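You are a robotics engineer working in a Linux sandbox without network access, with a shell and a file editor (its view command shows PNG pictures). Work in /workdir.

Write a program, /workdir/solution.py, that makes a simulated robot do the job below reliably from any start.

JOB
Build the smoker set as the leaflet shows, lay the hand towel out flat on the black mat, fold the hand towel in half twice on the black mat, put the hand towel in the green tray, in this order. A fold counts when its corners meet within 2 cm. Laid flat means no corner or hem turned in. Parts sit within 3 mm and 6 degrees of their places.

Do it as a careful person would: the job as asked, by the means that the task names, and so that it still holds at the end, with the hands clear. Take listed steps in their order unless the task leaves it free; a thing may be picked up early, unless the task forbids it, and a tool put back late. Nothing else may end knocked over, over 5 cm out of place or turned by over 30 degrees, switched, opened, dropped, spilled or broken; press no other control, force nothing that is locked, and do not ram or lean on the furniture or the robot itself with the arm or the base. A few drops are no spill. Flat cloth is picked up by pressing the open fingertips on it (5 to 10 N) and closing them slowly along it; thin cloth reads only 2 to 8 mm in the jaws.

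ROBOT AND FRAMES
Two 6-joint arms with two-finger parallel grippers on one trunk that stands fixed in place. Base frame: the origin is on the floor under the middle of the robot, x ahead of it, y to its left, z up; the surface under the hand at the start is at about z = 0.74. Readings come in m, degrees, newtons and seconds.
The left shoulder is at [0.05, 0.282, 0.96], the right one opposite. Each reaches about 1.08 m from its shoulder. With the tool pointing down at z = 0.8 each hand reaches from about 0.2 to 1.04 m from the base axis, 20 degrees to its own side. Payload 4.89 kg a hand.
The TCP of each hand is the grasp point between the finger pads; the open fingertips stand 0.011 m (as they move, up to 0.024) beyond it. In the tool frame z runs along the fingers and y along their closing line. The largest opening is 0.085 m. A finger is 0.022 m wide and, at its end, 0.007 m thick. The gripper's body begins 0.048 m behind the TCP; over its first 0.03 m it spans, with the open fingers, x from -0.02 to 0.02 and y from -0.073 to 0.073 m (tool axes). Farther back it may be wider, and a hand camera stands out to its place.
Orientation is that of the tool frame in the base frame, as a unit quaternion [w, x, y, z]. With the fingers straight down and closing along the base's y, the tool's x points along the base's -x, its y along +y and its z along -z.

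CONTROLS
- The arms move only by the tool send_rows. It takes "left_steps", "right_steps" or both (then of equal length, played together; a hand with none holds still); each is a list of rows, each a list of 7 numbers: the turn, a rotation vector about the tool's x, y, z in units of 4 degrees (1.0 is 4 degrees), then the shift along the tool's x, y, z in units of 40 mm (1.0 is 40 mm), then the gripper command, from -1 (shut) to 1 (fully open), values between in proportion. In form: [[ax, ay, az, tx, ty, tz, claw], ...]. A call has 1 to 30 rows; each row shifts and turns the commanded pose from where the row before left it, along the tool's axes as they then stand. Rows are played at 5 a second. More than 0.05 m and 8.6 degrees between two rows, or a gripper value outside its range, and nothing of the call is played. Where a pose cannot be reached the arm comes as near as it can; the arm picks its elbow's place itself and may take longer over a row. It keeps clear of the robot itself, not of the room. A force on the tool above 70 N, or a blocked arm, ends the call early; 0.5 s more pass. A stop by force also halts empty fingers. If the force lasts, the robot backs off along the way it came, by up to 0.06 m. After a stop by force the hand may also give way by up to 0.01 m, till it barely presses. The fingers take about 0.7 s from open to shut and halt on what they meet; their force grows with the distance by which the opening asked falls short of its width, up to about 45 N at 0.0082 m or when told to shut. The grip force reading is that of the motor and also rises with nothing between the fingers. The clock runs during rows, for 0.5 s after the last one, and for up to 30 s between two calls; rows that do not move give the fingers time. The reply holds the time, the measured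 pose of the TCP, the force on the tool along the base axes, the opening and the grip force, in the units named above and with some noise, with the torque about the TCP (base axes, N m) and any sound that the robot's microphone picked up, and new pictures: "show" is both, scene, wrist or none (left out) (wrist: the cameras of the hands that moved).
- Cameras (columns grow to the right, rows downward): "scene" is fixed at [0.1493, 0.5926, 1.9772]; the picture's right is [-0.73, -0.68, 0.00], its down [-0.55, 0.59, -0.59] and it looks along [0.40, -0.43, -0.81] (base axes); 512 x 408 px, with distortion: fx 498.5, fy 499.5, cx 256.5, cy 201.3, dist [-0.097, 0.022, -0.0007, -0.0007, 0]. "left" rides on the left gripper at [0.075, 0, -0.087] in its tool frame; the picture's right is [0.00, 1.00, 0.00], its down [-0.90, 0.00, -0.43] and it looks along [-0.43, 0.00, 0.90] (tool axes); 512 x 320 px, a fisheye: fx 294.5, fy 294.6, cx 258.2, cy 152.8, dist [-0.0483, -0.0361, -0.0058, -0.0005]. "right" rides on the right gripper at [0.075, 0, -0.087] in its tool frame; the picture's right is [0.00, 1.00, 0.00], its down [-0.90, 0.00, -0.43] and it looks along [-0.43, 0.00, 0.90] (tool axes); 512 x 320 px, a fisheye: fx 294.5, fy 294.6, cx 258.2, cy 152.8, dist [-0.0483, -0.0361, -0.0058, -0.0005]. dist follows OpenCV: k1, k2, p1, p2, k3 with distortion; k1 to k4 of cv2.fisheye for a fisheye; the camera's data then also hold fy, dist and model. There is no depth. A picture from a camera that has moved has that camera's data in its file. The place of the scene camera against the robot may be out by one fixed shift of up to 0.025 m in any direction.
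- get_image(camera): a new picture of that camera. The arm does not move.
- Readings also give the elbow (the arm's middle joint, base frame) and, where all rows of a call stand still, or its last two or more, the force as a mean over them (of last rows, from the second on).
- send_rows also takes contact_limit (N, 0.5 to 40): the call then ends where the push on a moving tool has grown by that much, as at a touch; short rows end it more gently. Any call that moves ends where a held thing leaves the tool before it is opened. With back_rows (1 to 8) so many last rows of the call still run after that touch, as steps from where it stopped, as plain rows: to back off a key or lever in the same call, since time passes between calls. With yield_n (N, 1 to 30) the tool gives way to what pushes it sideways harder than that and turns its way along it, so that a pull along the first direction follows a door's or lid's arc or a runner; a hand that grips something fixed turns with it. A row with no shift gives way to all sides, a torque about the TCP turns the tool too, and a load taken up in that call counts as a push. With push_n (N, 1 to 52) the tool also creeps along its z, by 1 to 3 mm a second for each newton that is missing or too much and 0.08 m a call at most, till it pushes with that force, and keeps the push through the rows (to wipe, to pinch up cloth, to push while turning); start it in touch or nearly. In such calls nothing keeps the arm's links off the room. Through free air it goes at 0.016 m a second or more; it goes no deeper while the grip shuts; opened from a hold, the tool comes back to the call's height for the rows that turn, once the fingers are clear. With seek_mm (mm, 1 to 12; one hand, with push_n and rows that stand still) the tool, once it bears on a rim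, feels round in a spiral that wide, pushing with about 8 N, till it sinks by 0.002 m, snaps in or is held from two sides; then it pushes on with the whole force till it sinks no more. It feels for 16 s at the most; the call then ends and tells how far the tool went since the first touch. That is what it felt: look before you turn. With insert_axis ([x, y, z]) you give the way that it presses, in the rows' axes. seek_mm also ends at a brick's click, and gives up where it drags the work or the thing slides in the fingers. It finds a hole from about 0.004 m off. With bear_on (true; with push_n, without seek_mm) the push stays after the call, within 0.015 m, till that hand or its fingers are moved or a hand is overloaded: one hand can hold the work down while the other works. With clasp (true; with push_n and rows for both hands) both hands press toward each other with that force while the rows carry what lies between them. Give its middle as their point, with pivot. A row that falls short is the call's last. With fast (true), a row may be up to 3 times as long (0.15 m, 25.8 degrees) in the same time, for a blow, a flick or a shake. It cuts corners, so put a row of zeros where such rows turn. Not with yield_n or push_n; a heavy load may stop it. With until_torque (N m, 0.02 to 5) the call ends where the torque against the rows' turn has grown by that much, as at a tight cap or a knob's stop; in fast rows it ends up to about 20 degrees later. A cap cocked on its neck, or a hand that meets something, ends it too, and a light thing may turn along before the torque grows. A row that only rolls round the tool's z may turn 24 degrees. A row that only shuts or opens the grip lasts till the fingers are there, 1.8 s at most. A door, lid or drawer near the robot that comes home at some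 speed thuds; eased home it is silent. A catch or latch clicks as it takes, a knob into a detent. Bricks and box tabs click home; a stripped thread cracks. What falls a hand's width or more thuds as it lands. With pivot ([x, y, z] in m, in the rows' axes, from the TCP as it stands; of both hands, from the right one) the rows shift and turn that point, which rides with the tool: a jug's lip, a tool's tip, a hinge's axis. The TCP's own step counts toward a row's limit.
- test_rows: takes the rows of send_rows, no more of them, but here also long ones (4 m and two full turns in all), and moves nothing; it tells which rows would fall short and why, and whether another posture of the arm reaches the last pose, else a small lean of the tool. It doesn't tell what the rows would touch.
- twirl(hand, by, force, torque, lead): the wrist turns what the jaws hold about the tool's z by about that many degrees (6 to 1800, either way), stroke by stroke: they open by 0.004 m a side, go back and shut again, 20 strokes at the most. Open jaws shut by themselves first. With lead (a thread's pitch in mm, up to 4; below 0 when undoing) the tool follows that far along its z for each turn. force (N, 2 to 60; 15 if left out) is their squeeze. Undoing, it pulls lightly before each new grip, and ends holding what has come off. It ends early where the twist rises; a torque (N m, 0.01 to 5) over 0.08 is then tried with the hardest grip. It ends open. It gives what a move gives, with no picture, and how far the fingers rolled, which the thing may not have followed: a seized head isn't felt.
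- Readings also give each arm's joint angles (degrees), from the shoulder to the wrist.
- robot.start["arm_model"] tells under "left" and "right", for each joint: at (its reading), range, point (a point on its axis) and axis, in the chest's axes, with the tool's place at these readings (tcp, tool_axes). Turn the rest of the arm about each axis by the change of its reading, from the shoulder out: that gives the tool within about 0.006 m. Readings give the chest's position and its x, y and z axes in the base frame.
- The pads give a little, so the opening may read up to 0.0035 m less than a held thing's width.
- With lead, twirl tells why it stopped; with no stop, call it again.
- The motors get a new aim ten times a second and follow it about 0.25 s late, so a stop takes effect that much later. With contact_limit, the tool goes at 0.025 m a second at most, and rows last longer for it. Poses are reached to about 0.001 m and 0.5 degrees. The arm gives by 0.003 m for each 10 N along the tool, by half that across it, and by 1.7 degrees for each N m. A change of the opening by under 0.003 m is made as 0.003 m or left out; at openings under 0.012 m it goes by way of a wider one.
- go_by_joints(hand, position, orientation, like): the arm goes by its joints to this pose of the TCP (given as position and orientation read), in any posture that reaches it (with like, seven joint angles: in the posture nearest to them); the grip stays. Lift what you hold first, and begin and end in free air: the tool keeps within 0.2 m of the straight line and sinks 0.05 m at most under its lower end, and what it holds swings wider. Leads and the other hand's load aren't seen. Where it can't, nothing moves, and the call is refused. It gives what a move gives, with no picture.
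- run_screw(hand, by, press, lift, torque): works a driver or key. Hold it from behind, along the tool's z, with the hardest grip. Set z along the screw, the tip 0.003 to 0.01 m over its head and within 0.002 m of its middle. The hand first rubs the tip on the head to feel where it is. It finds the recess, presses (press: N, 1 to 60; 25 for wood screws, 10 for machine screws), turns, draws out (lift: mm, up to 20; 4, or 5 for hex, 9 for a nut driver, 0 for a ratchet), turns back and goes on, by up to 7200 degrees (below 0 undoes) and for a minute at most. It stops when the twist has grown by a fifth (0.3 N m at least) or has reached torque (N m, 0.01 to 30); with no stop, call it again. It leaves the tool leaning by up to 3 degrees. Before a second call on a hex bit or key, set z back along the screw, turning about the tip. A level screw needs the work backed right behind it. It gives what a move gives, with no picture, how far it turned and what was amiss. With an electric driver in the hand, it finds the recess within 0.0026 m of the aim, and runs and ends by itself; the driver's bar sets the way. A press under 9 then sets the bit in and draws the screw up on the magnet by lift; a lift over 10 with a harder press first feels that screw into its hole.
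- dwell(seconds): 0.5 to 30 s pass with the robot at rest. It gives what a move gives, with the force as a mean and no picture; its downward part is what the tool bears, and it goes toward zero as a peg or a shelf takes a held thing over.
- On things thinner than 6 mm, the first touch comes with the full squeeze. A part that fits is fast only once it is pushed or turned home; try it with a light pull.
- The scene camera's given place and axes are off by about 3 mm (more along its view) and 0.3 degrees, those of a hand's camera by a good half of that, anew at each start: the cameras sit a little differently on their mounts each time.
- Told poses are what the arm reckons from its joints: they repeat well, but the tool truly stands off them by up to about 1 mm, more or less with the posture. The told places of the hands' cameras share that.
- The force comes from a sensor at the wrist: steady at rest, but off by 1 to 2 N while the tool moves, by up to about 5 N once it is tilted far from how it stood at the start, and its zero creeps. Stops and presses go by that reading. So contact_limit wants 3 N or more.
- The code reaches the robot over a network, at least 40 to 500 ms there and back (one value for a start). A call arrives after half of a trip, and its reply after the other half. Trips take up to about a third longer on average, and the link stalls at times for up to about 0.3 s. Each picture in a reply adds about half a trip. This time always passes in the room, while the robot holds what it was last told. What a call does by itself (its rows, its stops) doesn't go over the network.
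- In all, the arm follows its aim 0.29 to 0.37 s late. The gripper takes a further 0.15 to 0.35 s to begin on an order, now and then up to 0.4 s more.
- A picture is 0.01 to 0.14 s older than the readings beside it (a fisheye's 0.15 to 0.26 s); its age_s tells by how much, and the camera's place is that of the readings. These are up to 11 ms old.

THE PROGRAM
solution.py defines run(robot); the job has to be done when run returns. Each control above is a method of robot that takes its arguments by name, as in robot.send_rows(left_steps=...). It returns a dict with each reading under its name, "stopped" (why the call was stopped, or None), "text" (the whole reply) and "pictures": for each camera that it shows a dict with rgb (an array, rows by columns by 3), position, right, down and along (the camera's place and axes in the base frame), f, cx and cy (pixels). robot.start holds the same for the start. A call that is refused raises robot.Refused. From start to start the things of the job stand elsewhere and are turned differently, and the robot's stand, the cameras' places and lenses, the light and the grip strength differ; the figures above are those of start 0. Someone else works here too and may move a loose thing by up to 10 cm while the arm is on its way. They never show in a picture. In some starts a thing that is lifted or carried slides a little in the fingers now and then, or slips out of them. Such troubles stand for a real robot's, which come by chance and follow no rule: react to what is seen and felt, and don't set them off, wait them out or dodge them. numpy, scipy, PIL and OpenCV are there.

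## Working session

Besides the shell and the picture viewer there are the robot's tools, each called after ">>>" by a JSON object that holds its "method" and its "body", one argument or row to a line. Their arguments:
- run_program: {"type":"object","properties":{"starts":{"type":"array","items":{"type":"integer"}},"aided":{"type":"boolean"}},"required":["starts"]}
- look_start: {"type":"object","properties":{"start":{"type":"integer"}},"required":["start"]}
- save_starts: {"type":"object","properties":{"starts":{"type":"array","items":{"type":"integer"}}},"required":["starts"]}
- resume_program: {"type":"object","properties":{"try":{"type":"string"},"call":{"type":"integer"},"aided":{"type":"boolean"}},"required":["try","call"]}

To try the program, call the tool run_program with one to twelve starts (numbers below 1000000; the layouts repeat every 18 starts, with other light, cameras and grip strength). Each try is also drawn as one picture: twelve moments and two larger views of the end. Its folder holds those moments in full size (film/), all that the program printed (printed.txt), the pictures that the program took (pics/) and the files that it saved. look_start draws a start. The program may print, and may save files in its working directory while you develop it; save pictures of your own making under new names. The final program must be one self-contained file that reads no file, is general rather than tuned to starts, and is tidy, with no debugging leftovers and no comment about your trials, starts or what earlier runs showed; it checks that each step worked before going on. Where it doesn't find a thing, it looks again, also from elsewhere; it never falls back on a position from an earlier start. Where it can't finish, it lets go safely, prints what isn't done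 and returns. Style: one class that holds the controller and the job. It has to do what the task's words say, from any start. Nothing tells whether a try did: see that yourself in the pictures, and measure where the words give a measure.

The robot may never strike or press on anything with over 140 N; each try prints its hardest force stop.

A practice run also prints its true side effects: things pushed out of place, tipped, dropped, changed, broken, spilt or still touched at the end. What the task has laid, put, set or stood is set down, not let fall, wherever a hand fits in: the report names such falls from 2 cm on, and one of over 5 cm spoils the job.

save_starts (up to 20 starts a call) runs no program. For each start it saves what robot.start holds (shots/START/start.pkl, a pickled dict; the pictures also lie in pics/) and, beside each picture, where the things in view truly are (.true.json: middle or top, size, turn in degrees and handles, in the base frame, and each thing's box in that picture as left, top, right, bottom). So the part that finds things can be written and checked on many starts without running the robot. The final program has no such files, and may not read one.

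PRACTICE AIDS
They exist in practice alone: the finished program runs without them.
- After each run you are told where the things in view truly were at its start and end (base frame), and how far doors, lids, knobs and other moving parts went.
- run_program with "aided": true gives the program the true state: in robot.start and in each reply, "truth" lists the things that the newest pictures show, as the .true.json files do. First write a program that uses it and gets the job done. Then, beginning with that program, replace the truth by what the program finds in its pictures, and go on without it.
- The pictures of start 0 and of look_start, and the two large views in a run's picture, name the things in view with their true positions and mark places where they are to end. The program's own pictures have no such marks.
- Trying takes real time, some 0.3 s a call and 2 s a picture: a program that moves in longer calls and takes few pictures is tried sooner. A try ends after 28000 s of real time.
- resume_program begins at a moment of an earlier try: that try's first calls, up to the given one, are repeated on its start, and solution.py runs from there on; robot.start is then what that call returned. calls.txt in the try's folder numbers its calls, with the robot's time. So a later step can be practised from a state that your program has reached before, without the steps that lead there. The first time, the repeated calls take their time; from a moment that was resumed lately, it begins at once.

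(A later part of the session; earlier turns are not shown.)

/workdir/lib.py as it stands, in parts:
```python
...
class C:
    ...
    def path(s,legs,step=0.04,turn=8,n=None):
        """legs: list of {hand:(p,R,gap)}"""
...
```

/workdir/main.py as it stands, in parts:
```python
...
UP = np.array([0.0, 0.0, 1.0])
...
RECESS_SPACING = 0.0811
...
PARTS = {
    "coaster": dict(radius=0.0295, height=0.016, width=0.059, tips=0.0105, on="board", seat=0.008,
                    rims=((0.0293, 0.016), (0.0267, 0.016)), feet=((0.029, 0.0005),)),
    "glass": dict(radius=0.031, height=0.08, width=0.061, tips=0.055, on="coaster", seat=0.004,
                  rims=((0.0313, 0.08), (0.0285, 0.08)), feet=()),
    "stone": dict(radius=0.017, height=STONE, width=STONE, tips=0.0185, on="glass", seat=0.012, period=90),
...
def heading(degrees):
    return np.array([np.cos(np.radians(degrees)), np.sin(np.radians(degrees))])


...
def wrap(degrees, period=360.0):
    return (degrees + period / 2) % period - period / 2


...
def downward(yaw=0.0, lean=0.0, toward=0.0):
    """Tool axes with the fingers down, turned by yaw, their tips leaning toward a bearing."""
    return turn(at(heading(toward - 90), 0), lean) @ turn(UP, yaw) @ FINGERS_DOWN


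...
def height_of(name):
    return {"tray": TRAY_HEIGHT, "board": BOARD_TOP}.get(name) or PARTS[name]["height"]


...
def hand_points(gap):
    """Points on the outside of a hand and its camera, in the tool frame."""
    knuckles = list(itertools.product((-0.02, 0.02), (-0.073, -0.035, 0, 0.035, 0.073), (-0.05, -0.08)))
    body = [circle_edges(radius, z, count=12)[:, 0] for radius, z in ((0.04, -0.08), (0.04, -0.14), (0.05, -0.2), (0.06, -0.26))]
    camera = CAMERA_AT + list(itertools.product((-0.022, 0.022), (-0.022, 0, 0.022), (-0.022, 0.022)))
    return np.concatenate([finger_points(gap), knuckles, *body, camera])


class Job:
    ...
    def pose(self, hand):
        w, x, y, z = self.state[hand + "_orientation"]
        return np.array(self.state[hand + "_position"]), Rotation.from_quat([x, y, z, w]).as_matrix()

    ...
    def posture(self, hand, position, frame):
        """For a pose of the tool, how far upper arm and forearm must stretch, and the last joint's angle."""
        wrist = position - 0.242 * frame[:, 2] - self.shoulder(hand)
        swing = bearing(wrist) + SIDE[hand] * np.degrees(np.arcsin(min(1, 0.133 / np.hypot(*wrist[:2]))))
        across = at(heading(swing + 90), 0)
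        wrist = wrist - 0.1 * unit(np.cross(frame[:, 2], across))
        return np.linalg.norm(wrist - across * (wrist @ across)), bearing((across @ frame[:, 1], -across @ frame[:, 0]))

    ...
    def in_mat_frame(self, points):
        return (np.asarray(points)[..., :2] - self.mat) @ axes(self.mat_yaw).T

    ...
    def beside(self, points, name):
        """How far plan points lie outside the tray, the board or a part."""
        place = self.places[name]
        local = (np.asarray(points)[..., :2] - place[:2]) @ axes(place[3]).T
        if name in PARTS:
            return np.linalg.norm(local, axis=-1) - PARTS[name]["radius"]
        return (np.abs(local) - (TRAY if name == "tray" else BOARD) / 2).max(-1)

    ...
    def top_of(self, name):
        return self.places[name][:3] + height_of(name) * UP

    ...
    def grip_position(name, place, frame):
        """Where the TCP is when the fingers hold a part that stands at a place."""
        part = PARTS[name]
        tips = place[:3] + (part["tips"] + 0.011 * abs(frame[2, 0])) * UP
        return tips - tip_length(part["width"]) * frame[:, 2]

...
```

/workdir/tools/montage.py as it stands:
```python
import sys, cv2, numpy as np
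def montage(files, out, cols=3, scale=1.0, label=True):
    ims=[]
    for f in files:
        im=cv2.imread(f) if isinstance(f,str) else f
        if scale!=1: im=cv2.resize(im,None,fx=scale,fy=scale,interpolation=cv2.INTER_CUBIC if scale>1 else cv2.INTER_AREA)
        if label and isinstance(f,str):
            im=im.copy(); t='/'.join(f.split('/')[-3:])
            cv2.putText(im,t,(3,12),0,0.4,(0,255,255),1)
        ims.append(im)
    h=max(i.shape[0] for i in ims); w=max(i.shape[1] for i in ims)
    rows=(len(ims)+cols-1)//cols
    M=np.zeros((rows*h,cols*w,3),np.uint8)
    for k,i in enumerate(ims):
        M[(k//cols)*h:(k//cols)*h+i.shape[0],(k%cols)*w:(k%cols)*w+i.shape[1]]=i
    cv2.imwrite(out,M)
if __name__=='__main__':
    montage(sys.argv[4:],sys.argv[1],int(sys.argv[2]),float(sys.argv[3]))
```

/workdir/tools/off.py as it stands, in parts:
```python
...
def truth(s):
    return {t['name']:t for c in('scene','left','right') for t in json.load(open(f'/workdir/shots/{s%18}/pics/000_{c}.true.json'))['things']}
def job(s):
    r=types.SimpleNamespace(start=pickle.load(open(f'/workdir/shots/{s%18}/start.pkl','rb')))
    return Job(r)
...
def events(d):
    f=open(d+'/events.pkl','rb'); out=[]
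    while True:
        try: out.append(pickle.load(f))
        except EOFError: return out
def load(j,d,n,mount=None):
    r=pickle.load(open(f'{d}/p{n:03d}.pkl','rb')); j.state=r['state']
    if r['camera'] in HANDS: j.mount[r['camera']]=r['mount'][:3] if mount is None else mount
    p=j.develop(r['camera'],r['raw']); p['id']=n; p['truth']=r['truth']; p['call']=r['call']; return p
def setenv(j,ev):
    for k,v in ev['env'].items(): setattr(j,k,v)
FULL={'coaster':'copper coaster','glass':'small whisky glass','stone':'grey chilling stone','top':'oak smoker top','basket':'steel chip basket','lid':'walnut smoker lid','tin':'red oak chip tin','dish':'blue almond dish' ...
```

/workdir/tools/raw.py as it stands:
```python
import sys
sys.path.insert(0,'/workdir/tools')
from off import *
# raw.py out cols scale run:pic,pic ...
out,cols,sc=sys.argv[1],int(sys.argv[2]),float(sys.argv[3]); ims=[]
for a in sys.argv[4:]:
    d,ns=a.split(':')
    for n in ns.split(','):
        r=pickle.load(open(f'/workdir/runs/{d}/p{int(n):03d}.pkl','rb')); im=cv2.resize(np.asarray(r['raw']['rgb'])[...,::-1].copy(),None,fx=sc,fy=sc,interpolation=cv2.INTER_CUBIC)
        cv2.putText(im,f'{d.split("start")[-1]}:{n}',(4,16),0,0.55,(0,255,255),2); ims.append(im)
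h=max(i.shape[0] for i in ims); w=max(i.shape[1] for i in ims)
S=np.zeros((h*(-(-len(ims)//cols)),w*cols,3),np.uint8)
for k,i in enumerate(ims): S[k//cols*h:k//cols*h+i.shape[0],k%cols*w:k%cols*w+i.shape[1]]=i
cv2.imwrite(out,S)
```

```bash
cd /workdir; for d in runs/010_start*/; do echo -n "$d "; grep -E "^SITS" $d/log.txt | awk '{printf "%s%s%s%s ", substr($2,1,2),$3,$4,"]"}' | cut -c1-200; echo; done; grep -h "^MEASURE stone" runs/010_start*/log.txt | awk 'NR%2==0' | sed 's/MEASURE stone pic//' | cut -c1-170
```

```text
runs/010_start0/ co[1.35,-1.35,] gl[0.45,-0.9,] st[-1.8,1.35,] to[-0.45,-0.75,] ba[0.3,-0.45,] li[0.45,-0.75,] ti[-0.15,-1.35,] ti[2.5,0.13,] ti[-1.06,-1.3,] ti[0.18,-0.86,] di[-0.87,-0.56,] 

runs/010_start10/ co[1.2,0.75,] gl[-0.9,1.35,] st[0.3,0.0,] to[0.45,0.75,] ba[0.75,0.45,] li[1.95,0.45,] ti[-0.6,1.35,] di[-0.9,1.05,] 

runs/010_start12/ co[0.15,1.5,] co[1.5,0.6,] co[-0.15,0.75,] gl[-0.9,1.35,] st[-0.45,0.45,] to[0.9,0.6,] ba[-0.6,-0.15,] li[0.3,0.75,] ti[-0.79,-0.1,] ti[-0.04,1.5,] 

runs/010_start14/ co[1.35,0.0,] gl[0.9,0.15,] st[-0.15,0.0,] to[0.0,1.05,] ba[-0.75,0.6,] li[-0.15,1.5,] ti[-0.31,0.29,] di[1.86,0.89,] 

runs/010_start15/ co[-0.15,0.15,] gl[0.0,0.6,] st[-2.85,0.0,] to[0.75,0.75,] ba[0.3,0.3,] li[0.75,-0.45,] ti[-0.56,0.13,] di[-0.34,1.05,] 

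runs/010_start16/ co[0.9,0.0,] gl[0.6,-0.45,] st[-0.75,0.0,] to[0.15,-0.3,] ba[0.45,0.0,] li[0.75,-0.3,] ti[-0.78,-0.93,] di[1.08,1.07,] 

runs/010_start2/ co[0.15,-0.9,] gl[-1.05,-0.3,] st[0.45,1.35,] to[0.0,0.45,] ba[-0.45,-0.15,] li[-0.3,0.45,] ti[0.6,-0.6,] di[-0.11,1.8,] 

runs/010_start3/ co[-0.6,0.45,] gl[-0.45,0.6,] st[-1.65,0.3,] to[0.0,1.2,] ba[0.3,0.45,] li[0.0,0.75,] ti[0.87,1.35,] di[0.54,0.0,] 

runs/010_start4/ co[-0.15,-0.75,] gl[1.05,-0.15,] st[-1.05,0.15,] to[-0.75,0.45,] ba[0.0,0.3,] li[-0.9,0.0,] ti[-0.15,-1.2,] ti[0.75,0.6,] di[-0.34,0.89,] di[1.79,0.16,] di[0.39,0.6,] 

runs/010_start5/ co[-0.45,-1.05,] gl[0.6,-0.9,] st[-0.75,-0.15,] to[-0.15,-0.45,] ba[0.75,-0.3,] li[1.35,-0.6,] ti[-1.18,-0.24,] 

runs/010_start6/ co[0.45,-0.45,] gl[0.45,-0.6,] st[-1.8,-1.5,] to[-0.3,-0.75,] ba[0.0,-0.75,] li[0.0,-0.6,] ti[1.2,1.2,] di[-0.86,0.15,] 

runs/010_start8/ co[-0.6,-0.9,] gl[-1.05,-0.3,] st[3.9,1.95,] to[-0.45,-0.3,] ba[0.15,-0.15,] li[-0.45,0.0,] ti[1.37,-1.17,] ti[-0.53,0.24,] di[0.27,1.13,] 

 [25, 26] True [0.8445, -0.3214, 0.764, -91.95] moved [-1.8, 0.9, 0.0] 0.64 TRUE ([0.845, -0.321], 0.764, -1.0, 0)
 [30, 31] True [0.7649, -0.3682, 0.764, -8.55] moved [0.9, 0.7, 0.0] 0.63 TRUE ([0.765, -0.369], 0.764, 82.0, 0)
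 [31, 32] True [0.8838, -0.3489, 0.764, -157.375] moved [0.0, 0.9, 0.0] 0.62 TRUE ([0.883, -0.349], 0.764, -69.0, 0)
 [32, 33] True [0.8839, -0.3802, 0.764, -90.45] moved [-0.1, 0.6, 0.0] 0.65 TRUE ([0.884, -0.381], 0.764, -91.0, 0)
 [25, 26] True [0.7911, -0.2899, 0.764, -91.375] moved [-2.9, 0.8, 0.0] 0.64 TRUE ([0.793, -0.29], 0.764, -92.0, 0)
 [25, 26] True [0.7728, 0.0044, 0.764, -120.35] moved [0.0, -0.3, 0.0] 0.62 TRUE ([0.772, 0.005], 0.764, 59.0, 0)
 [25, 26] True [0.8627, -0.3247, 0.764, -82.0] moved [0.5, 2.0, 0.0] 0.66 TRUE ([0.862, -0.325], 0.764, 97.0, 0)
 [25, 26] True [0.7132, -0.2372, 0.764, -91.875] moved [-1.6, 1.2, 0.0] 0.64 TRUE ([0.713, -0.238], 0.764, 88.0, 0)
 [27, 28] True [0.7861, -0.0688, 0.7655, -89.175] moved [-1.0, 0.5, 0.0] 0.64 TRUE ([0.786, -0.069], 0.765, 90.0, 1)
 [30, 31] True [0.8765, -0.2725, 0.764, -5.875] moved [-1.0, -0.8, 0.0] 0.65 TRUE ([0.879, -0.273], 0.764, 85.0, 0)
 [25, 26] True [0.7116, -0.299, 0.764, -87.025] moved [-1.5, -2.1, 0.0] 0.64 TRUE ([0.712, -0.299], 0.764, 2.0, 0)
 [25, 26] True [0.7069, -0.1753, 0.7651, -84.65] moved [3.6, 2.0, 0.0] 0.57 TRUE ([0.707, -0.175], 0.765, 6.0, 1)
```

```bash
cd /workdir; cat > tools/ptruth.py <<'EOF'
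import sys
sys.path.insert(0,'/workdir/tools')
from off import *
for d in sys.argv[1:]:
    T=[e for e in events(d) if e['tag']=='towel'][0]['truth']; b=T[FULL['board']]; yaw=wrap(b['yaw']+90,180)-90; c=np.array(b['centre'][:2]); s=d.split('start')[1].strip('/').rjust(5)
    for n in PARTS:
        t=T[FULL[n]]; e=(np.array(t['centre'][:2])-c-{'tin':1,'dish':-1}.get(n,0)*RECESS_SPACING*heading(yaw))*1000
        s+=' %s(%2.0f %2.0f)'%(n[:2],*e)
        if n=='stone': s+='%3.0f'%wrap(t['yaw']-yaw,90)
        if n=='tin': s+='%3.0f'%wrap(t['yaw']-yaw)
        if t['tilt']>1: s+='T%d'%t['tilt']
    print(s)
EOF
python3 tools/ptruth.py runs/010_start*/; for s in 8 15 6 10; do echo == $s; awk '/^PLAN stone/{n++} n>=1{print} /^SITS stone/{exit}' runs/010_start$s/log.txt | grep -v "pic right" | sed 's/"//g' | cut -c1-150 | tail -n +2 | grep -vE "^ #[0-9]+ t [0-9.]+ [0-9]+  r .*g0.085" | head -16; done
```

```text
    0 co( 2 -1) gl( 2 -2) st( 1 -1)  9 to( 1 -3) ba( 2 -3) li( 2 -4) ti( 1 -0)  3 di(-0  0)
   10 co( 0  1) gl(-1  2) st( 0  2)  0 to( 0  3) ba( 1  4) li( 2  4) ti(-0  0)  2 di(-1  2)
   12 co(-1  1) gl(-2  2) st(-2  3)  1 to(-1  3) ba(-1  3) li(-1  4) ti( 1  2) -3 di(-203 -172)
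   14 co( 1  0) gl( 3  1) st( 3  1) -1 to( 3  2) ba( 2  3) li( 2  3) ti(-1  0)  1 di( 2  1)
   15 co( 1  1) gl( 0  2) st(-2  2)  0 to( 1  2) ba( 1  3) li( 1  2) ti(-1  0)  2 di( 0  1)
   16 co( 1  0) gl( 2 -1) st( 2 -1)  2 to( 3 -1) ba( 3 -1) li( 3 -2) ti( 0 -1) -1 di( 1  1)
    2 co( 0 -1) gl( 0  0) st( 0  1)  5 to( 0  0) ba(-1  0) li(-1  0) ti( 0  0) -2 di( 1  1)
    3 co( 0  1) gl(-1  2) st(-2  2) -2 to(-1  3) ba(-1  4) li(-1  4) ti( 1  0)  3 di( 1 -0)
    4 co( 0  0) gl( 1  1) st( 1  0)  0 to( 1  2) ba( 0  2) li(-1  3) ti( 1  1)  0 di( 1  2)
    5 co( 0 -1) gl( 0 -2) st( 0 -2) -1 to( 0 -3) ba( 0 -3) li( 0 -3) ti( 0 -0)  1 di(-262 -237)
    6 co( 0 -1) gl( 1 -1) st( 0 -3)  0 to( 1 -2) ba( 0 -3) li( 1 -3) ti( 1  1) -2 di(-1 -0)
    8 co(-1  0) gl(-1  1) st( 5  3)  0 to( 0  1) ba(-1  1) li(-2  1) ti(-0  2) -3 di( 0  2)
== 8
 #50 t 95.4 11  r [0.6655, -0.4036, 0.8399] F[0.7, 0.2, 0.0] g0.0837   rt4
MEASURE stone pic [23] True [0.6385, -0.4038, 0.74, 1.125] moved [-0.5, 0.0, 0.0] 0.52 TRUE ([0.637, -0.403], 0.74, 1.0, 0)
PLAN stone [(1, 0.0), (6, 0.0)]
 #52 t 97.4 5  r [0.6386, -0.4041, 0.7965] F[0.2, -0.4, 0.4] g0.0421   rt2
 #53 t 98.7 3 {'contact_limit': 5} r [0.6385, -0.4039, 0.7826] F[0.9, -0.4, -0.1] g0.0421   rt2
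 #54 t 102.1 8  r [0.6384, -0.4038, 0.7827] F[0.9, -0.3, 0.2] g0.0239   rt5
 #55 t 107.9 25  r [0.7036, -0.1768, 0.8904] F[-0.5, -0.5, -0.8] g0.0239   rt11
MEASURE board pic [24] True [0.7048, -0.1762, 0.7411, 96.25] moved [-0.1, -0.2, 0.0] 0.60 TRUE ([0.704, -0.176], 0.74, 96.0, 1)
 #57 t 112.4 18 {'contact_limit': 4} r [0.7038, -0.1767, 0.8277] F[0.0, -0.3, -0.1] g0.0239   rt8
 #58 t 115.1 6  r [0.7038, -0.1767, 0.8279] F[0.5, 0.4, -0.6] g0.0276   rt6
 #59 t 117.2 5  r [0.7038, -0.1767, 0.8278] F[0.5, -0.3, -0.5] g0.0239   rt5
 #60 t 119.2 6  r [0.7031, -0.1772, 0.8723] F[0.3, -0.2, -1.3] g0.0239   rt4
 #61 t 122.1 11  r [0.7187, -0.1554, 0.9097] F[-0.1, -0.6, -0.9] g0.0848   rt4
 #63 t 126.6 18  r [0.7193, -0.1992, 0.9099] F[0.5, 0.3, -0.4] g0.0848   rt5
MEASURE glass pic [25, 26] True [0.703, -0.1773, 0.7531, -83.9] moved [-0.3, 0.0, 0.0] 0.66 TRUE ([0.702, -0.177], 0.753, 41.0, 1)
MEASURE stone pic [25, 26] True [0.7069, -0.1753, 0.7651, -84.65] moved [3.6, 2.0, 0.0] 0.57 TRUE ([0.707, -0.175], 0.765, 6.0, 1)
== 15
MEASURE stone pic [23] True [0.5404, -0.1665, 0.74, 12.25] moved [0.1, 0.0, 0.0] 0.58 TRUE ([0.542, -0.167], 0.74, 12.0, 0)
PLAN stone [(102, 0.0), (-2, 0.0)]
 #52 t 114.6 5  r [0.5405, -0.1671, 0.7959] F[-0.7, -0.3, 0.8] g0.0425   rt2
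 #53 t 116.1 3 {'contact_limit': 5} r [0.5399, -0.1661, 0.7829] F[0.1, 0.1, 0.2] g0.0425   rt2
 #54 t 119.3 8  r [0.5404, -0.1667, 0.783] F[-0.1, 0.5, 1.0] g0.0241   rt4
 #55 t 126.0 28  r [0.7951, -0.2894, 0.8868] F[-0.8, 0.6, -0.3] g0.0241   rt13
MEASURE board pic [24] True [0.7936, -0.2914, 0.74, 88.475] moved [-0.5, 0.0, 0.0] 0.56 TRUE ([0.795, -0.292], 0.74, -92.0, 0)
 #57 t 130.8 17 {'contact_limit': 4} r [0.7935, -0.2901, 0.8273] F[-0.2, 0.2, 0.2] g0.0241   rt8
 #58 t 133.3 6  r [0.7935, -0.2901, 0.8273] F[0.0, 0.4, 0.3] g0.0288   rt4
 #59 t 135.6 5  r [0.7935, -0.2902, 0.8273] F[-0.1, 0.2, 0.6] g0.0187   rt4
 #60 t 137.8 6  r [0.7936, -0.2903, 0.8724] F[-0.2, 0.1, -0.2] g0.0187   rt2
MEASURE glass pic [25, 26] True [0.7939, -0.2899, 0.752, -91.75] moved [0.0, 0.7, 0.0] 0.61 TRUE ([0.795, -0.29], 0.752, -87.0, 0)
MEASURE stone pic [25, 26] True [0.7911, -0.2899, 0.764, -91.375] moved [-2.9, 0.8, 0.0] 0.64 TRUE ([0.793, -0.29], 0.764, -92.0, 0)
SITS stone [-2.85, 0.0, 0.0] 0.38
== 6
 #50 t 99.3 15  r [0.6007, -0.4339, 0.8409] F[0.2, 0.5, 0.1] g0.084   rt5
MEASURE stone pic [23] True [0.5781, -0.4396, 0.74, 27.0] moved [1.2, 5.4, 0.0] 0.55 TRUE ([0.577, -0.439], 0.74, 26.0, 0)
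PLAN stone [(27, 0.0), (2, 0.0)]
 #52 t 101.4 5  r [0.5779, -0.4389, 0.7954] F[0.2, 0.3, -0.3] g0.042   rt2
 #53 t 102.8 3 {'contact_limit': 5} r [0.5785, -0.4391, 0.7826] F[-0.4, -0.3, 0.0] g0.042   rt2
 #54 t 106.0 8  r [0.5782, -0.4401, 0.7825] F[0.0, -0.5, -0.7] g0.024   rt5
 #55 t 111.5 23  r [0.7132, -0.2973, 0.8872] F[-0.4, -0.2, -1.1] g0.024   rt10
MEASURE board pic [24] True [0.7122, -0.2964, 0.74, 92.375] moved [0.0, -0.6, 0.0] 0.61 TRUE ([0.712, -0.296], 0.74, -88.0, 0)
 #57 t 116.0 17 {'contact_limit': 4} r [0.7125, -0.2972, 0.8267] F[-0.4, -0.1, -0.8] g0.024   rt8
 #58 t 119.0 6  r [0.7125, -0.2972, 0.8267] F[-0.6, -0.5, -0.8] g0.0285   rt5
 #59 t 121.2 5  r [0.7124, -0.2972, 0.8267] F[-0.3, -0.5, -0.9] g0.0185   rt4
 #60 t 123.3 6  r [0.7122, -0.2972, 0.8717] F[0.5, -0.3, -0.7] g0.0185   rt2
MEASURE glass pic [25, 26] True [0.7134, -0.2975, 0.752, -87.775] moved [0.3, -0.6, 0.0] 0.68 TRUE ([0.712, -0.297], 0.752, -68.0, 0)
MEASURE stone pic [25, 26] True [0.7116, -0.299, 0.764, -87.025] moved [-1.5, -2.1, 0.0] 0.64 TRUE ([0.712, -0.299], 0.764, 2.0, 0)
SITS stone [-1.8, -1.5, 0.0] 0.75
== 10
MEASURE stone pic [28] True [0.4761, -0.3161, 0.74, -0.375] moved [0.6, 0.2, 0.0] 0.46 TRUE ([0.476, -0.317], 0.74, 0.0, 0)
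PLAN stone [(-90, 0.0), (-9, 0.0)]
 #70 t 143.6 5  r [0.4758, -0.3168, 0.796] F[-0.8, -0.7, 0.7] g0.0424   rt2
 #71 t 144.9 3 {'contact_limit': 5} r [0.4763, -0.3156, 0.7824] F[-0.4, -0.7, 1.0] g0.0424   rt2
 #72 t 147.2 8  r [0.4763, -0.3158, 0.7826] F[0.3, -0.2, 0.5] g0.024   rt4
 #73 t 153.8 29  r [0.764, -0.3714, 0.8863] F[-0.1, -0.4, 0.1] g0.024   rt13
MEASURE board pic [29] True [0.7654, -0.3707, 0.74, 171.075] moved [0.5, -0.5, 0.0] 0.43 TRUE ([0.765, -0.371], 0.74, -8.0, 0)
 #75 t 158.2 17 {'contact_limit': 4} r [0.764, -0.3687, 0.8268] F[-0.1, -1.0, -0.2] g0.024   rt8
 #76 t 160.5 6  r [0.764, -0.3687, 0.8268] F[0.2, -0.6, 0.2] g0.0285   rt5
 #77 t 162.6 5  r [0.7639, -0.3687, 0.8267] F[0.1, -0.7, 0.7] g0.0195   rt3
 #78 t 164.5 6  r [0.7644, -0.3688, 0.8718] F[0.1, -0.6, -0.2] g0.0195   rt2
MEASURE glass pic [30, 31] True [0.7646, -0.3682, 0.752, -8.55] moved [0.6, 0.7, 0.0] 0.61 TRUE ([0.764, -0.369], 0.752, 175.0, 0)
MEASURE stone pic [30, 31] True [0.7649, -0.3682, 0.764, -8.55] moved [0.9, 0.7, 0.0] 0.63 TRUE ([0.765, -0.369], 0.764, 82.0, 0)
SITS stone [0.3, 0.0, 0.0] 0.0
```

```bash
cd /workdir; awk '/^PLAN dish/{n++} n>=2{print} /^DEPTH dish/{if(++k==1)exit}' runs/010_start12/log.txt | cut -c1-200; awk '/^PLAN dish/{n++} n>=2{print}' runs/010_start4/log.txt | grep -E "^(DEPTH|SITS|PLAN|CAL|MEASURE dish)" | cut -c1-130 | sed 's/ \[.*\] \[.*\] \[.*\]$/&/' | awk '/^DEPTH/{printf "%s ", $5; next}{print}' | head -24; python3 tools/raw.py /tmp/a.png 3 1 010_start12:62,63 010_start4:65,66,67,68
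```

```text
PLAN dish [(-20, 0.1), (-149, 0.1)]
 #188 t 410.1 5  r [0.7557, -0.5018, 0.7983] F[0.0, 0.2, 0.2] g0.0672   rt3
 #189 t 411.9 5 {'contact_limit': 5} r [0.7564, -0.5006, 0.7778] F[-0.2, -0.3, 0.7] g0.0672   rt2
 #190 t 414.7 8  r [0.7565, -0.5004, 0.7783] F[-0.5, 0.0, 0.2] g0.0492   rt5
 #191 t 421.8 30  r [0.9595, -0.3245, 0.9495] F[0.6, 0.1, -0.9] g0.0492   rt14
 #192 pic right
MEASURE board pic [62] True [0.8845, -0.3523, 0.74, 21.425] moved [-0.9, -0.3, 0.0] 0.45 TRUE ([0.884, -0.352], 0.74, -159.0, 0)
 #193 t 429.2 30 {'contact_limit': 4} r [0.9597, -0.325, 0.8041] F[0.6, 0.7, 0.7] g0.0492 stopped in row 30 (right hand): the force on the tool changed by as much as was asked; the  rt16
DEPTH dish [0.0, 0.0] 17.81 7.0 [0.6, 0.7, 0.7] [-0.13, 0.14, 0.01]
PLAN dish [(0, 0.0), (-50, 0.0)]
6.56 6.36 6.76 6.36 6.16 0.4 CAL False [-0.54, 0.12, -2.12] [0.7863, -0.0686, 0.7415, 90.6]
CAL True [-0.94, 0.3, -2.37] [0.7864, -0.0688, 0.7415, 90.275]
PLAN dish [(0, 0.0), (-50, 0.0)]
MEASURE dish pic [82] True [0.896, -0.291, 0.74, 0.0] moved [1.0, 0.8, 0.0] 0.68 TRUE ([0.895, -0.291], 0.74, 34.0, 0)
PLAN dish [(0, 0.0), (-50, 0.0)]
3.56 3.46 3.56 3.56 3.36 2.4 CAL True [-0.82, 0.04, -2.25] [0.7861, -0.0687, 0.7415, 90.7]
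PLAN dish [(0, 0.0), (-49, 0.0)]
MEASURE dish pic [92] True [0.8962, -0.2925, 0.74, 0.0] moved [0.1, -1.5, 0.0] 0.65 TRUE ([0.895, -0.292], 0.74, 34.0, 0)
PLAN dish [(0, 0.0), (-49, 0.0)]
1.16 MEASURE dish pic [94, 95] True [0.7854, 0.0137, 0.7525, -89.3] moved [0.3, 1.4, 3.0] 0.64 TRUE ([0.785, 0.014], 0.75, -15.0, 1)
SITS dish [-0.34, 0.89, 3.0] 0.45
PLAN dish [(-49, 0.0), (-50, 0.0)]
3.1 2.8 MEASURE dish pic [98, 99] True [0.7873, 0.0128, 0.7525, -89.75] moved [1.5, 0.0, 3.0] 0.64 TRUE ([0.786, 0.013], 0.75, -15.0, 1)
SITS dish [1.79, 0.16, 3.0] 0.48
PLAN dish [(-50, 0.0), (-49, 0.0)]
3.0 3.0 8.5 3.2 3.2 5.4 6.6 5.8 0.3 CAL True [-0.87, 0.25, -1.75] [0.7863, -0.0687, 0.7415, 90.4]
PLAN dish [(-50, 0.0), (-50, 0.0)]
MEASURE dish pic [112] True [0.7868, 0.0137, 0.7525, -89.75] moved [-0.5, 0.9, 0.0] 0.70 TRUE ([0.786, 0.014], 0.75, -15.0, 1)
PLAN dish [(-50, 0.0), (-50, 0.0)]
3.0 3.0 2.9 MEASURE dish pic [116, 117] True [0.787, 0.0137, 0.752, -89.6] moved [1.2, 1.3, 2.5] 0.65 TRUE ([0.786, 0.014], 0.75, -15.0, 1)
SITS dish [0.39, 0.6, 2.5] 0.15
CAL False [-0.87, 0.25, -1.75] [0.7881, -0.1561, 0.74, 90.1]
CAL True [-0.57, 0.3, -2.83] [0.7874, -0.1565, 0.74, 90.125]
```

View /tmp/a.png

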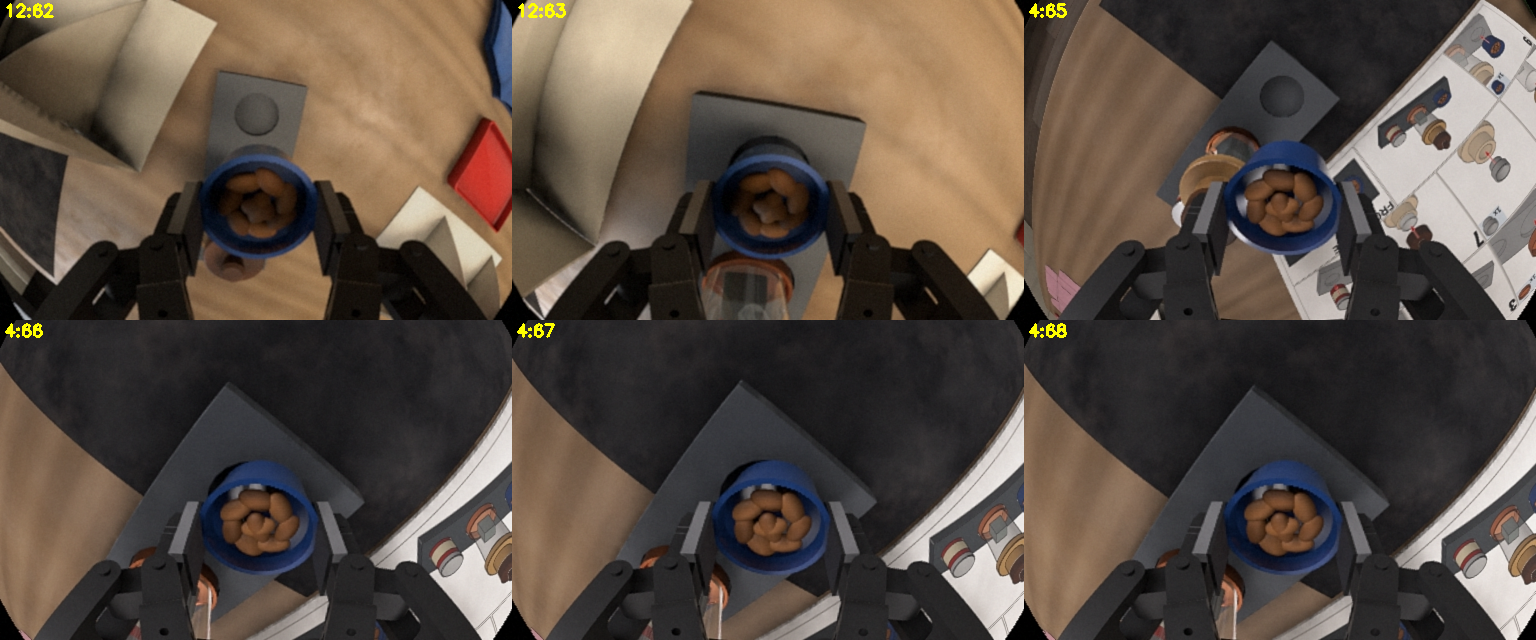

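```bash
cd /workdir; ls runs/010_start12 | grep -v "^p[0-9]" ; ls runs/010_start12/film; grep -n "^19[3-9]\b" runs/010_start12/calls.txt | head -3 | cut -c1-250; grep -A12 "^ #193 " runs/010_start12/log.txt | cut -c1-140; python3 - <<'EOF'
import sys
sys.path.insert(0,'/workdir/tools')
from off import *
for d,ns in (('010_start12',(62,63,64)),('010_start4',(66,67,68))):
    for n in ns:
        r=pickle.load(open(f'/workdir/runs/{d}/p{n:03d}.pkl','rb')); st=r['state']
        print(d,n,st['time'],st['right_joint angles'],st['right_position'],st['right_finger_gap'],r['truth'][FULL['dish']]['centre'],r['truth'][FULL['dish']]['foot_top_z'],r['truth'][FULL['dish']]['tilt'], r['truth'][FULL['board']]['centre'])
print({k:(v.get('centre'),v.get('size')) for k,v in pickle.load(open(f'/workdir/runs/010_start12/p063.pkl','rb'))['truth'].items() if k not in FULL.values()})
EOF
```

```text
calls.txt
events.pkl
film
film.png
log.txt
pics
printed.txt
solution.py
00_0s.png
01_57s.png
02_95s.png
03_160s.png
04_256s.png
05_362s.png
06_563s.png
07_735s.png
08_911s.png
09_1127s.png
10_1322s.png
11_1560s.png
193:193 429.2 s send_rows
194:194 429.4 s get_image
195:195 430.5 s send_rows
 #193 t 429.2 30 {'contact_limit': 4} r [0.9597, -0.325, 0.8041] F[0.6, 0.7, 0.7] g0.0492 stopped in row 30 (right hand): the force on the t
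DEPTH dish [0.0, 0.0] 17.81 7.0 [0.6, 0.7, 0.7] [-0.13, 0.14, 0.01]
 #194 pic right
SLIDE dish -1.5 0.61 0.61
 #195 t 430.5 1  r [0.9605, -0.3256, 0.8082] F[0.6, 0.8, -0.6] g0.0492   rt4
 #196 t 431.9 4 {'contact_limit': 4} r [0.9602, -0.3246, 0.8041] F[0.2, 0.2, 0.6] g0.0492 stopped in row 4 (right hand): the force on the to
DEPTH dish [0.0, 0.0] 17.8 7.0 [0.2, 0.2, 0.6] [-0.05, 0.1, 0.01]
 #197 pic right
SLIDE dish -1.5 0.6 0.6
 #198 t 433.2 1  r [0.9602, -0.3249, 0.8078] F[1.1, -0.1, -1.0] g0.0492   rt5
 #199 t 434.6 4 {'contact_limit': 4} r [0.9598, -0.3234, 0.8043] F[1.4, 0.6, 1.2] g0.0492 stopped in row 3 (right hand): the force on the to
DEPTH dish [0.0, 0.0] 18.01 7.0 [1.4, 0.6, 1.2] [-0.1, 0.25, 0.01]
 #200 pic right
010_start12 62 421.8 [-3.3, 64.1, 0.0, 20.5, 89.4, 87.0, 145.8] [0.9595, -0.3245, 0.9495] 0.0492 [0.961, -0.323, 0.925] [0.911, 0.939] 0 [0.884, -0.352, 0.747]
010_start12 63 429.2 [-3.4, 66.9, 0.0, 36.5, 108.3, 86.7, 146.2] [0.9597, -0.325, 0.8041] 0.0492 [0.961, -0.323, 0.78] [0.766, 0.794] 0 [0.884, -0.352, 0.747]
010_start12 64 431.9 [-3.3, 67.1, 0.0, 36.0, 107.9, 87.0, 146.2] [0.9602, -0.3246, 0.8041] 0.0492 [0.961, -0.323, 0.78] [0.765, 0.794] 0 [0.884, -0.352, 0.747]
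010_start4 66 410.0 [21.8, 60.3, 0.0, 49.7, 109.8, 90.4, 72.0] [0.7874, 0.0138, 0.794] 0.0488 [0.786, 0.016, 0.771] [0.755, 0.788] 5 [0.785, -0.069, 0.749]
010_start4 67 414.1 [21.8, 60.3, 0.0, 49.8, 109.9, 90.4, 71.5] [0.7874, 0.0132, 0.7938] 0.0488 [0.787, 0.016, 0.771] [0.755, 0.788] 5 [0.785, -0.069, 0.749]
010_start4 68 418.4 [21.9, 60.1, 0.0, 50.1, 110.0, 90.4, 72.1] [0.7857, 0.0146, 0.7942] 0.0488 [0.785, 0.017, 0.772] [0.755, 0.788] 5 [0.785, -0.069, 0.749]
{'hand towel': ([0.592, 0.36, 0.757], None), 'black mat': (None, [0.356, 0.336]), 'tray': (None, [0.187, 0.187]), 'green tray': ([0.841, 0.362, 0.75], [0.195, 0.195, 0.02]), 'pink gift box inner wall': ([0.64, -0.771, 0.741], None), 'leaflet': ([0.924, -0.03, 0.873], [0.42, 0.193, 0.265]), 'pink gift box wall top': ([0.64, -0.8, 0.741], None), 'small lemon bottle': ([1.26, -0.305, 0.814], [0.052, 0.052, 0.148]), 'small gin bottle': ([1.27, -0.39, 0.814], [0.052, 0.052, 0.148]), 'red tray': ([1.075, -0.69, 0.754], [0.21, 0.115, 0.028]), 'small grenadine bottle': ([1.27, -0.22, 0.814], [0.052, 0.052, 0.148]), 'pink gift box front wall': ([0.64, -0.83, 0.741], None), 'pink gift box right front ear': ([0.537, -0.831, 0.741], None), 'pink gift box left front ear': ([0.743, -0.831, 0.741], None)}
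```

```bash
cd /workdir; grep -E "^ #[0-9]+ t (5[5-6][0-9]|7[3][0-9])\." runs/010_start12/log.txt | cut -c1-110; python3 tools/montage.py /tmp/a.png 2 1 runs/010_start12/film/06_563s.png runs/010_start12/film/07_735s.png; python3 -c "
import cv2; print(cv2.imread('/tmp/a.png').shape)"
```

```text
 #261 t 552.8 10  r [0.6356, -0.0174, 0.999] F[-0.1, -0.5, 0.2] g0.0853   rt4
 #263 t 559.2 16  r [0.8861, -0.3617, 0.8891] F[0.5, -0.1, -0.1] g0.0853   rt8
 #265 t 563.4 15  r [0.8937, -0.3487, 0.8891] F[0.5, -0.6, 0.1] g0.0853   rt5
 #267 t 567.6 15  r [0.884, -0.3425, 0.8882] F[0.7, 0.0, 0.2] g0.0853   rt5
 #350 t 731.9 16  r [0.5332, -0.2296, 0.9978] F[0.1, 0.1, -0.4] g0.0853   rt5
 #352 t 735.0 10  r [0.5341, -0.4575, 0.9989] F[0.6, 0.2, -0.4] g0.0853   rt3
 #354 t 738.0 10  r [0.7343, -0.4571, 0.9976] F[-0.5, -0.2, -0.1] g0.0853   rt3
(400, 1280, 3)
```

View /tmp/a.png

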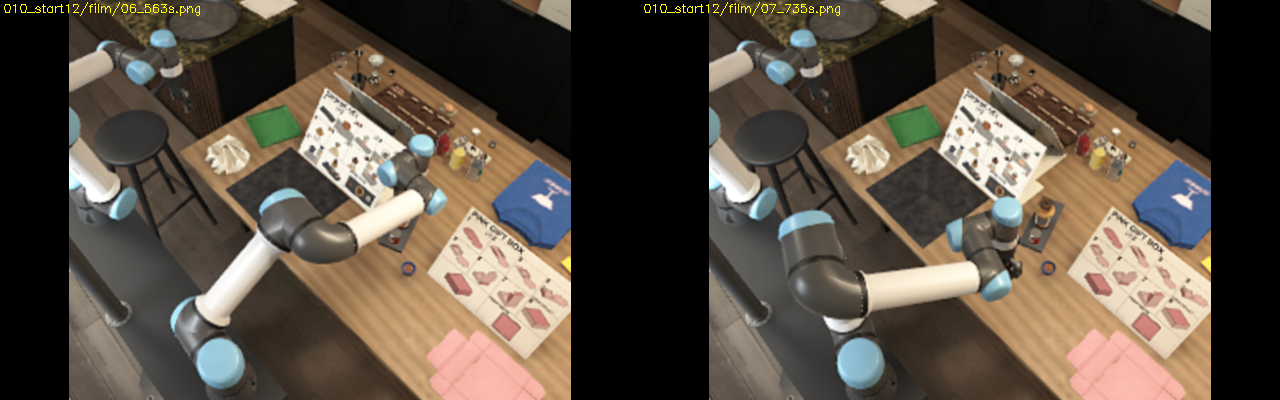

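```bash
cd /workdir; python3 - <<'EOF'
import sys
sys.path.insert(0,'/workdir/tools')
from off import *
d='/workdir/runs/010_start12'; j=job(12); ev=events(d); setenv(j,ev[0])
r=pickle.load(open(d+'/p063.pkl','rb')); j.state=r['state']; j.places=r['places']
print(r['truth']['leaflet']); print(j.mat,j.mat_yaw)
p,f=j.pose('right'); print(p,f.round(2))
s,ft=j.stands; k=np.flatnonzero(ft<5); print('stand strips',s[k[0]],s[k[-1]],[ (round(s[i],3),round(ft[i],3)) for i in k[::25]])
pts=p+hand_points(0.049)@f.T
for n in j.places: print(n, round(np.maximum(j.beside(pts,n),pts[:,2]-j.places[n][2]-height_of(n)).min(),4),end='; ')
print(j.in_mat_frame(pts).max(0), j.in_mat_frame(p))
for n in ('lid','top','glass'):
    print(n,(f.T@(j.top_of(n)-p)).round(3))
EOF
python3 tools/raw.py /tmp/a.png 2 1.5 010_start12:63,58,59,60
```

```text
{'name': 'leaflet', 'centre': [0.924, -0.03, 0.873], 'size': [0.42, 0.193, 0.265], 'yaw': -90.0, 'tilt': 0, 'foot_top_z': [0.74, 1.005]}
[0.65175 0.0425 ] 0.0
[ 0.9597 -0.325   0.8041] [[ 0.86  0.51  0.09]
 [ 0.51 -0.86  0.05]
 [ 0.1  -0.   -0.99]]
stand strips -1.0 0.188 [(np.float64(-1.0), np.float64(0.226)), (np.float64(-0.9), np.float64(0.154)), (np.float64(-0.8), np.float64(0.146)), (np.float64(-0.7), np.float64(0.146)), (np.float64(-0.6), np.float64(0.146)), (np.float64(-0.208), np.float64(0.174)), (np.float64(-0.108), np.float64(0.174)), (np.float64(-0.008), np.float64(0.174)), (np.float64(0.092), np.float64(0.174))]
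board 0.0268; tray 0.4373; coaster 0.0402; glass 0.0241; stone 0.052; top 0.0175; basket 0.0173; lid 0.0104; tin 0.0908; [ 0.39643349 -0.29718979] [ 0.30795 -0.3675 ]
lid [-0.066 -0.018 -0.099]
top [-0.07  -0.018 -0.065]
glass [-0.074 -0.017 -0.036]
```

View /tmp/a.png

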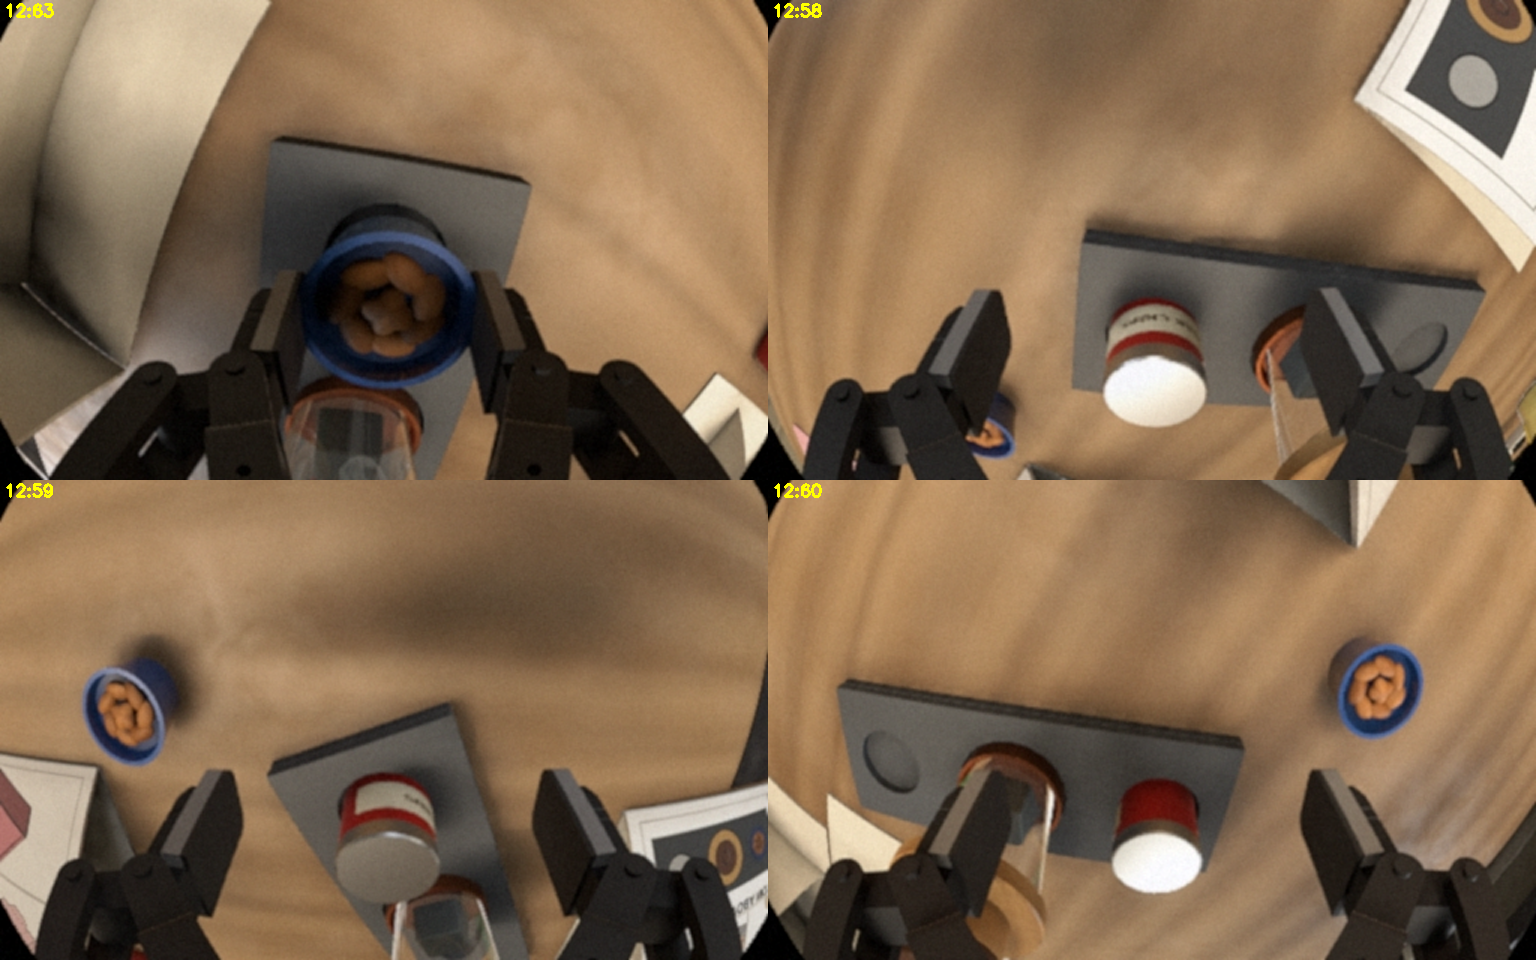

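```bash
cd /workdir; cat tools/dry.py; python3 - <<'EOF'
import sys
sys.path.insert(0,'/workdir/tools')
from off import *
for s in range(18):
    T=truth(s); j=job(s); b=T[FULL['board']]; yaw=wrap(b['yaw']+90,180)-90
    o=[]
    for n,k in(('tin',1),('dish',-1)):
        p=np.r_[np.array(b['centre'][:2])+k*RECESS_SPACING*heading(yaw),0.748,0]
        o+=[round(j.posture('right',j.grip_position(n,p,downward())+r*UP,downward())[0],3) for r in(0,0.05)]
    print(s,b['centre'][:2],round(yaw),*o)
EOF
```

```text
"""kinematic dry run with a fake robot and true places"""
from off import *
import os,time,traceback
os.chdir('/tmp')
class Fake:
    Refused=Exception
    def __init__(s,start): s.start=start; s.st={k:v for k,v in start.items() if k!='pictures'}; s.t=0; s.width=0.004; s.bad={}
    def flag(s,k,v): s.bad[k]=v if k not in s.bad else min(s.bad[k],v)
    def send_rows(s,**k):
        st=dict(s.st); st['stopped']=None; j=s.j; n=len(next(v for a,v in k.items() if 'steps' in a)); P={}
        for h in HANDS:
            w,x,y,z=st[h+'_orientation']; P[h]=[np.array(st[h+'_position']),Rotation.from_quat([x,y,z,w]),st[h+'_finger_gap']]
        for i in range(n):
            for h in HANDS:
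                if h+'_steps' in k:
                    r=k[h+'_steps'][i]; p,R,_=P[h]
                    assert np.linalg.norm(r[:3])*4<=8.6 and np.linalg.norm(r[3:6])*0.04<=0.05,r
                    p=p+R.apply(np.array(r[3:6])*0.04); R=R*Rotation.from_rotvec(np.radians(np.array(r[:3])*4)); g=max((r[6]+1)/2*OPEN,s.width if r[6]<-0.999 else 0); P[h]=[p,R,g]
                    a,b=j.posture(h,p,R.as_matrix())
                    if a>0.812: s.flag((j.stage,h,'reach'),-round(a,3))
                    if abs(b)>172: s.flag((j.stage,h,'roll'),-round(abs(b)))
                    if j.stage not in PARTS:
                        c=j.hand_clearance(p,R.as_matrix(),g)
                        if c<0.008: s.flag((j.stage,h,'clear'),round(c,3))
            A,B=(P[h][0]+P[h][1].apply(hand_points(P[h][2])) for h in HANDS); d=np.linalg.norm(A[:,None]-B,axis=-1).min()
            if d<0.03: s.flag((j.stage,'hands'),round(d,3))
            if k.get('contact_limit')==3 and np.linalg.norm((P['left'][0]-P['right'][0]))>0.256: st['stopped']='contact'; break
        for h in HANDS:
            x,y,z,w=P[h][1].as_quat(); st[h+'_orientation']=[w,x,y,z]; st[h+'_position']=P[h][0]; st[h+'_finger_gap']=P[h][2]
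        s.t+=n*0.2+0.8; s.st=st; return st
class J(Job):
    stage=None
    def snap(s,c): return {'tool':s.pose(c)}
    def measure(s,*a): return True
    def calibrate(s):
        for yaw in(-60,20,100): p=s.close_look(s.top_of('board'),yaw,0.2)
        return True
    def read_tin(s):
        for yaw in(-120,0,120): p=s.close_look(s.places['tin'][:3]+0.022*UP,yaw,0.2,42); print('<%d %.2f>'%(s.yaw_of(p['tool'][1]),p['tool'][0][2]-0.74),end='')
    def place_part(s,name): s.stage=name; s.robot.width=PARTS[name]['width']; super().place_part(name); s.stage='push'
    def take(s,name,frame): print(name,round(s.yaw_of(frame)),round(np.degrees(frame[2,0])),end=' '); return super().take(name,frame)
    def towel_still_there(s,*a): return True
    def find_towel(s,*a): return s.fake
def rect(j,c,size,yaw=0):
    o=np.concatenate([np.linspace(a,b,int(np.linalg.norm(b-a)/0.002),endpoint=False) for a,b in zip(*(lambda k:(k,np.roll(k,-1,0)))(np.array([(1,-1),(1,1),(-1,1),(-1,-1)])*size/2))])@axes(yaw)+c
    return dict(outline=o,area=np.prod(size),centre=c,body=plan_grid(c,np.array(size)/2,0.006,yaw).reshape(-1,2),whole=True)
for s in map(int,sys.argv[1:]):
    j0=job(s); f=Fake(j0.state); j=J(f); f.j=j; T=truth(s); t0=time.time()
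    j.mat=np.array(T['black mat']['top'][:2]); j.mat_yaw=0.0; j.table_near=-0.195; j.table_left=0.47
    v=np.arange(-1,0.6,0.004); j.stands=(v,np.where((v>-0.29)&(v<0.14),0.173,9.0))
    for n,m in {**FULL,'tray':'green tray'}.items():
        t=T.get(m) or dict(centre=j.mat+[0.17,0.32],yaw=0); j.places[n]=np.array([*t['centre'][:2],0.74,t['yaw'] if n in('board','stone','tin','tray') else 0.0])
    print('\n==',s,end=' ')
    try:
        j.build_smoker(); print('sim',round(f.t),'cpu',round(time.time()-t0)); f.width=0.004
        j.v=dict(lay_bite=(0.03,0.006,0.0),lay_lean=38,lay_gap=0.026,bite=(0.03,0.007,1.0),short=0.03)
        heap=rect(j,np.array(T['hand towel']['centre'][:2]),np.array([0.15,0.17]),20)
        j.stage='look'; j.fake=heap; j.look_at_towel(heap['centre'])
        j.stage='drag'; j.drag_towel(heap,[]); j.stage='trail'; j.take_a_corner(heap,np.zeros(2),['left'],[]); j.trail_towel()
        j.stage='look'; j.look_at_towel(j.mat)
        j.stage='lay'; flat=rect(j,j.on_mat(-0.01,0),np.array([0.275,0.277])); j.hang_and_lay(flat,j.choose_pair(flat,0,[]),[])
        j.stage='look'; j.look_at_towel(j.mat)
        j.stage='fold1'; print(j.fold_over(flat,j.towel_rectangle(flat),-heading(0),HANDS,0.004),end=' ')
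        j.stage='look'; half=rect(j,j.on_mat(-0.08,0),np.array([0.136,0.277])); j.look_at_towel(half['centre'])
        j.stage='fold2'; print(j.fold_over(half,j.towel_rectangle(half),heading(90),['left'],0.008),end=' ')
        j.stage='look'; q=rect(j,j.on_mat(-0.08,0.068),np.array([0.136,0.14])); j.look_at_towel(q['centre'])
        j.stage='tray'; print(j.put_in_tray(q,j.towel_rectangle(q),-heading(90)),end=' ')
        j.stage='look'; j.look_at_towel(j.places['tray'][:2]); j.stage='untray'; q=rect(j,j.places['tray'][:2],np.array([0.136,0.14]),j.places['tray'][3]); j.take_a_corner(q,np.zeros(2),['left'],[]); j.trail_towel()
    except Exception: print(traceback.format_exc()[-500:])
    print('sim',round(f.t),f.bad)
0 [0.844, -0.32] -100 0.663 0.671 0.71 0.717
1 [0.715, -0.29] -90 0.549 0.559 0.579 0.587
2 [0.862, -0.326] -88 0.698 0.706 0.71 0.717
3 [0.715, -0.24] -90 0.555 0.564 0.596 0.604
4 [0.785, -0.069] -90 0.667 0.675 0.737 0.743
5 [0.878, -0.271] -4 0.805 0.811 0.645 0.652
6 [0.712, -0.296] -88 0.549 0.558 0.572 0.58
7 [0.712, -0.285] -90 0.546 0.556 0.578 0.586
8 [0.704, -0.176] -84 0.565 0.574 0.605 0.612
9 [0.815, -0.29] -90 0.65 0.658 0.676 0.683
10 [0.765, -0.371] -8 0.68 0.687 0.518 0.527
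11 [0.798, -0.356] -91 0.63 0.638 0.645 0.652
12 [0.884, -0.352] -159 0.642 0.651 0.798 0.804
13 [0.815, -0.29] -90 0.65 0.658 0.676 0.683
14 [0.881, -0.382] -90 0.716 0.723 0.722 0.728
15 [0.795, -0.292] -92 0.627 0.635 0.659 0.666
16 [0.77, 0.006] -123 0.649 0.657 0.795 0.8
17 [0.865, -0.29] -90 0.7 0.708 0.725 0.731
```

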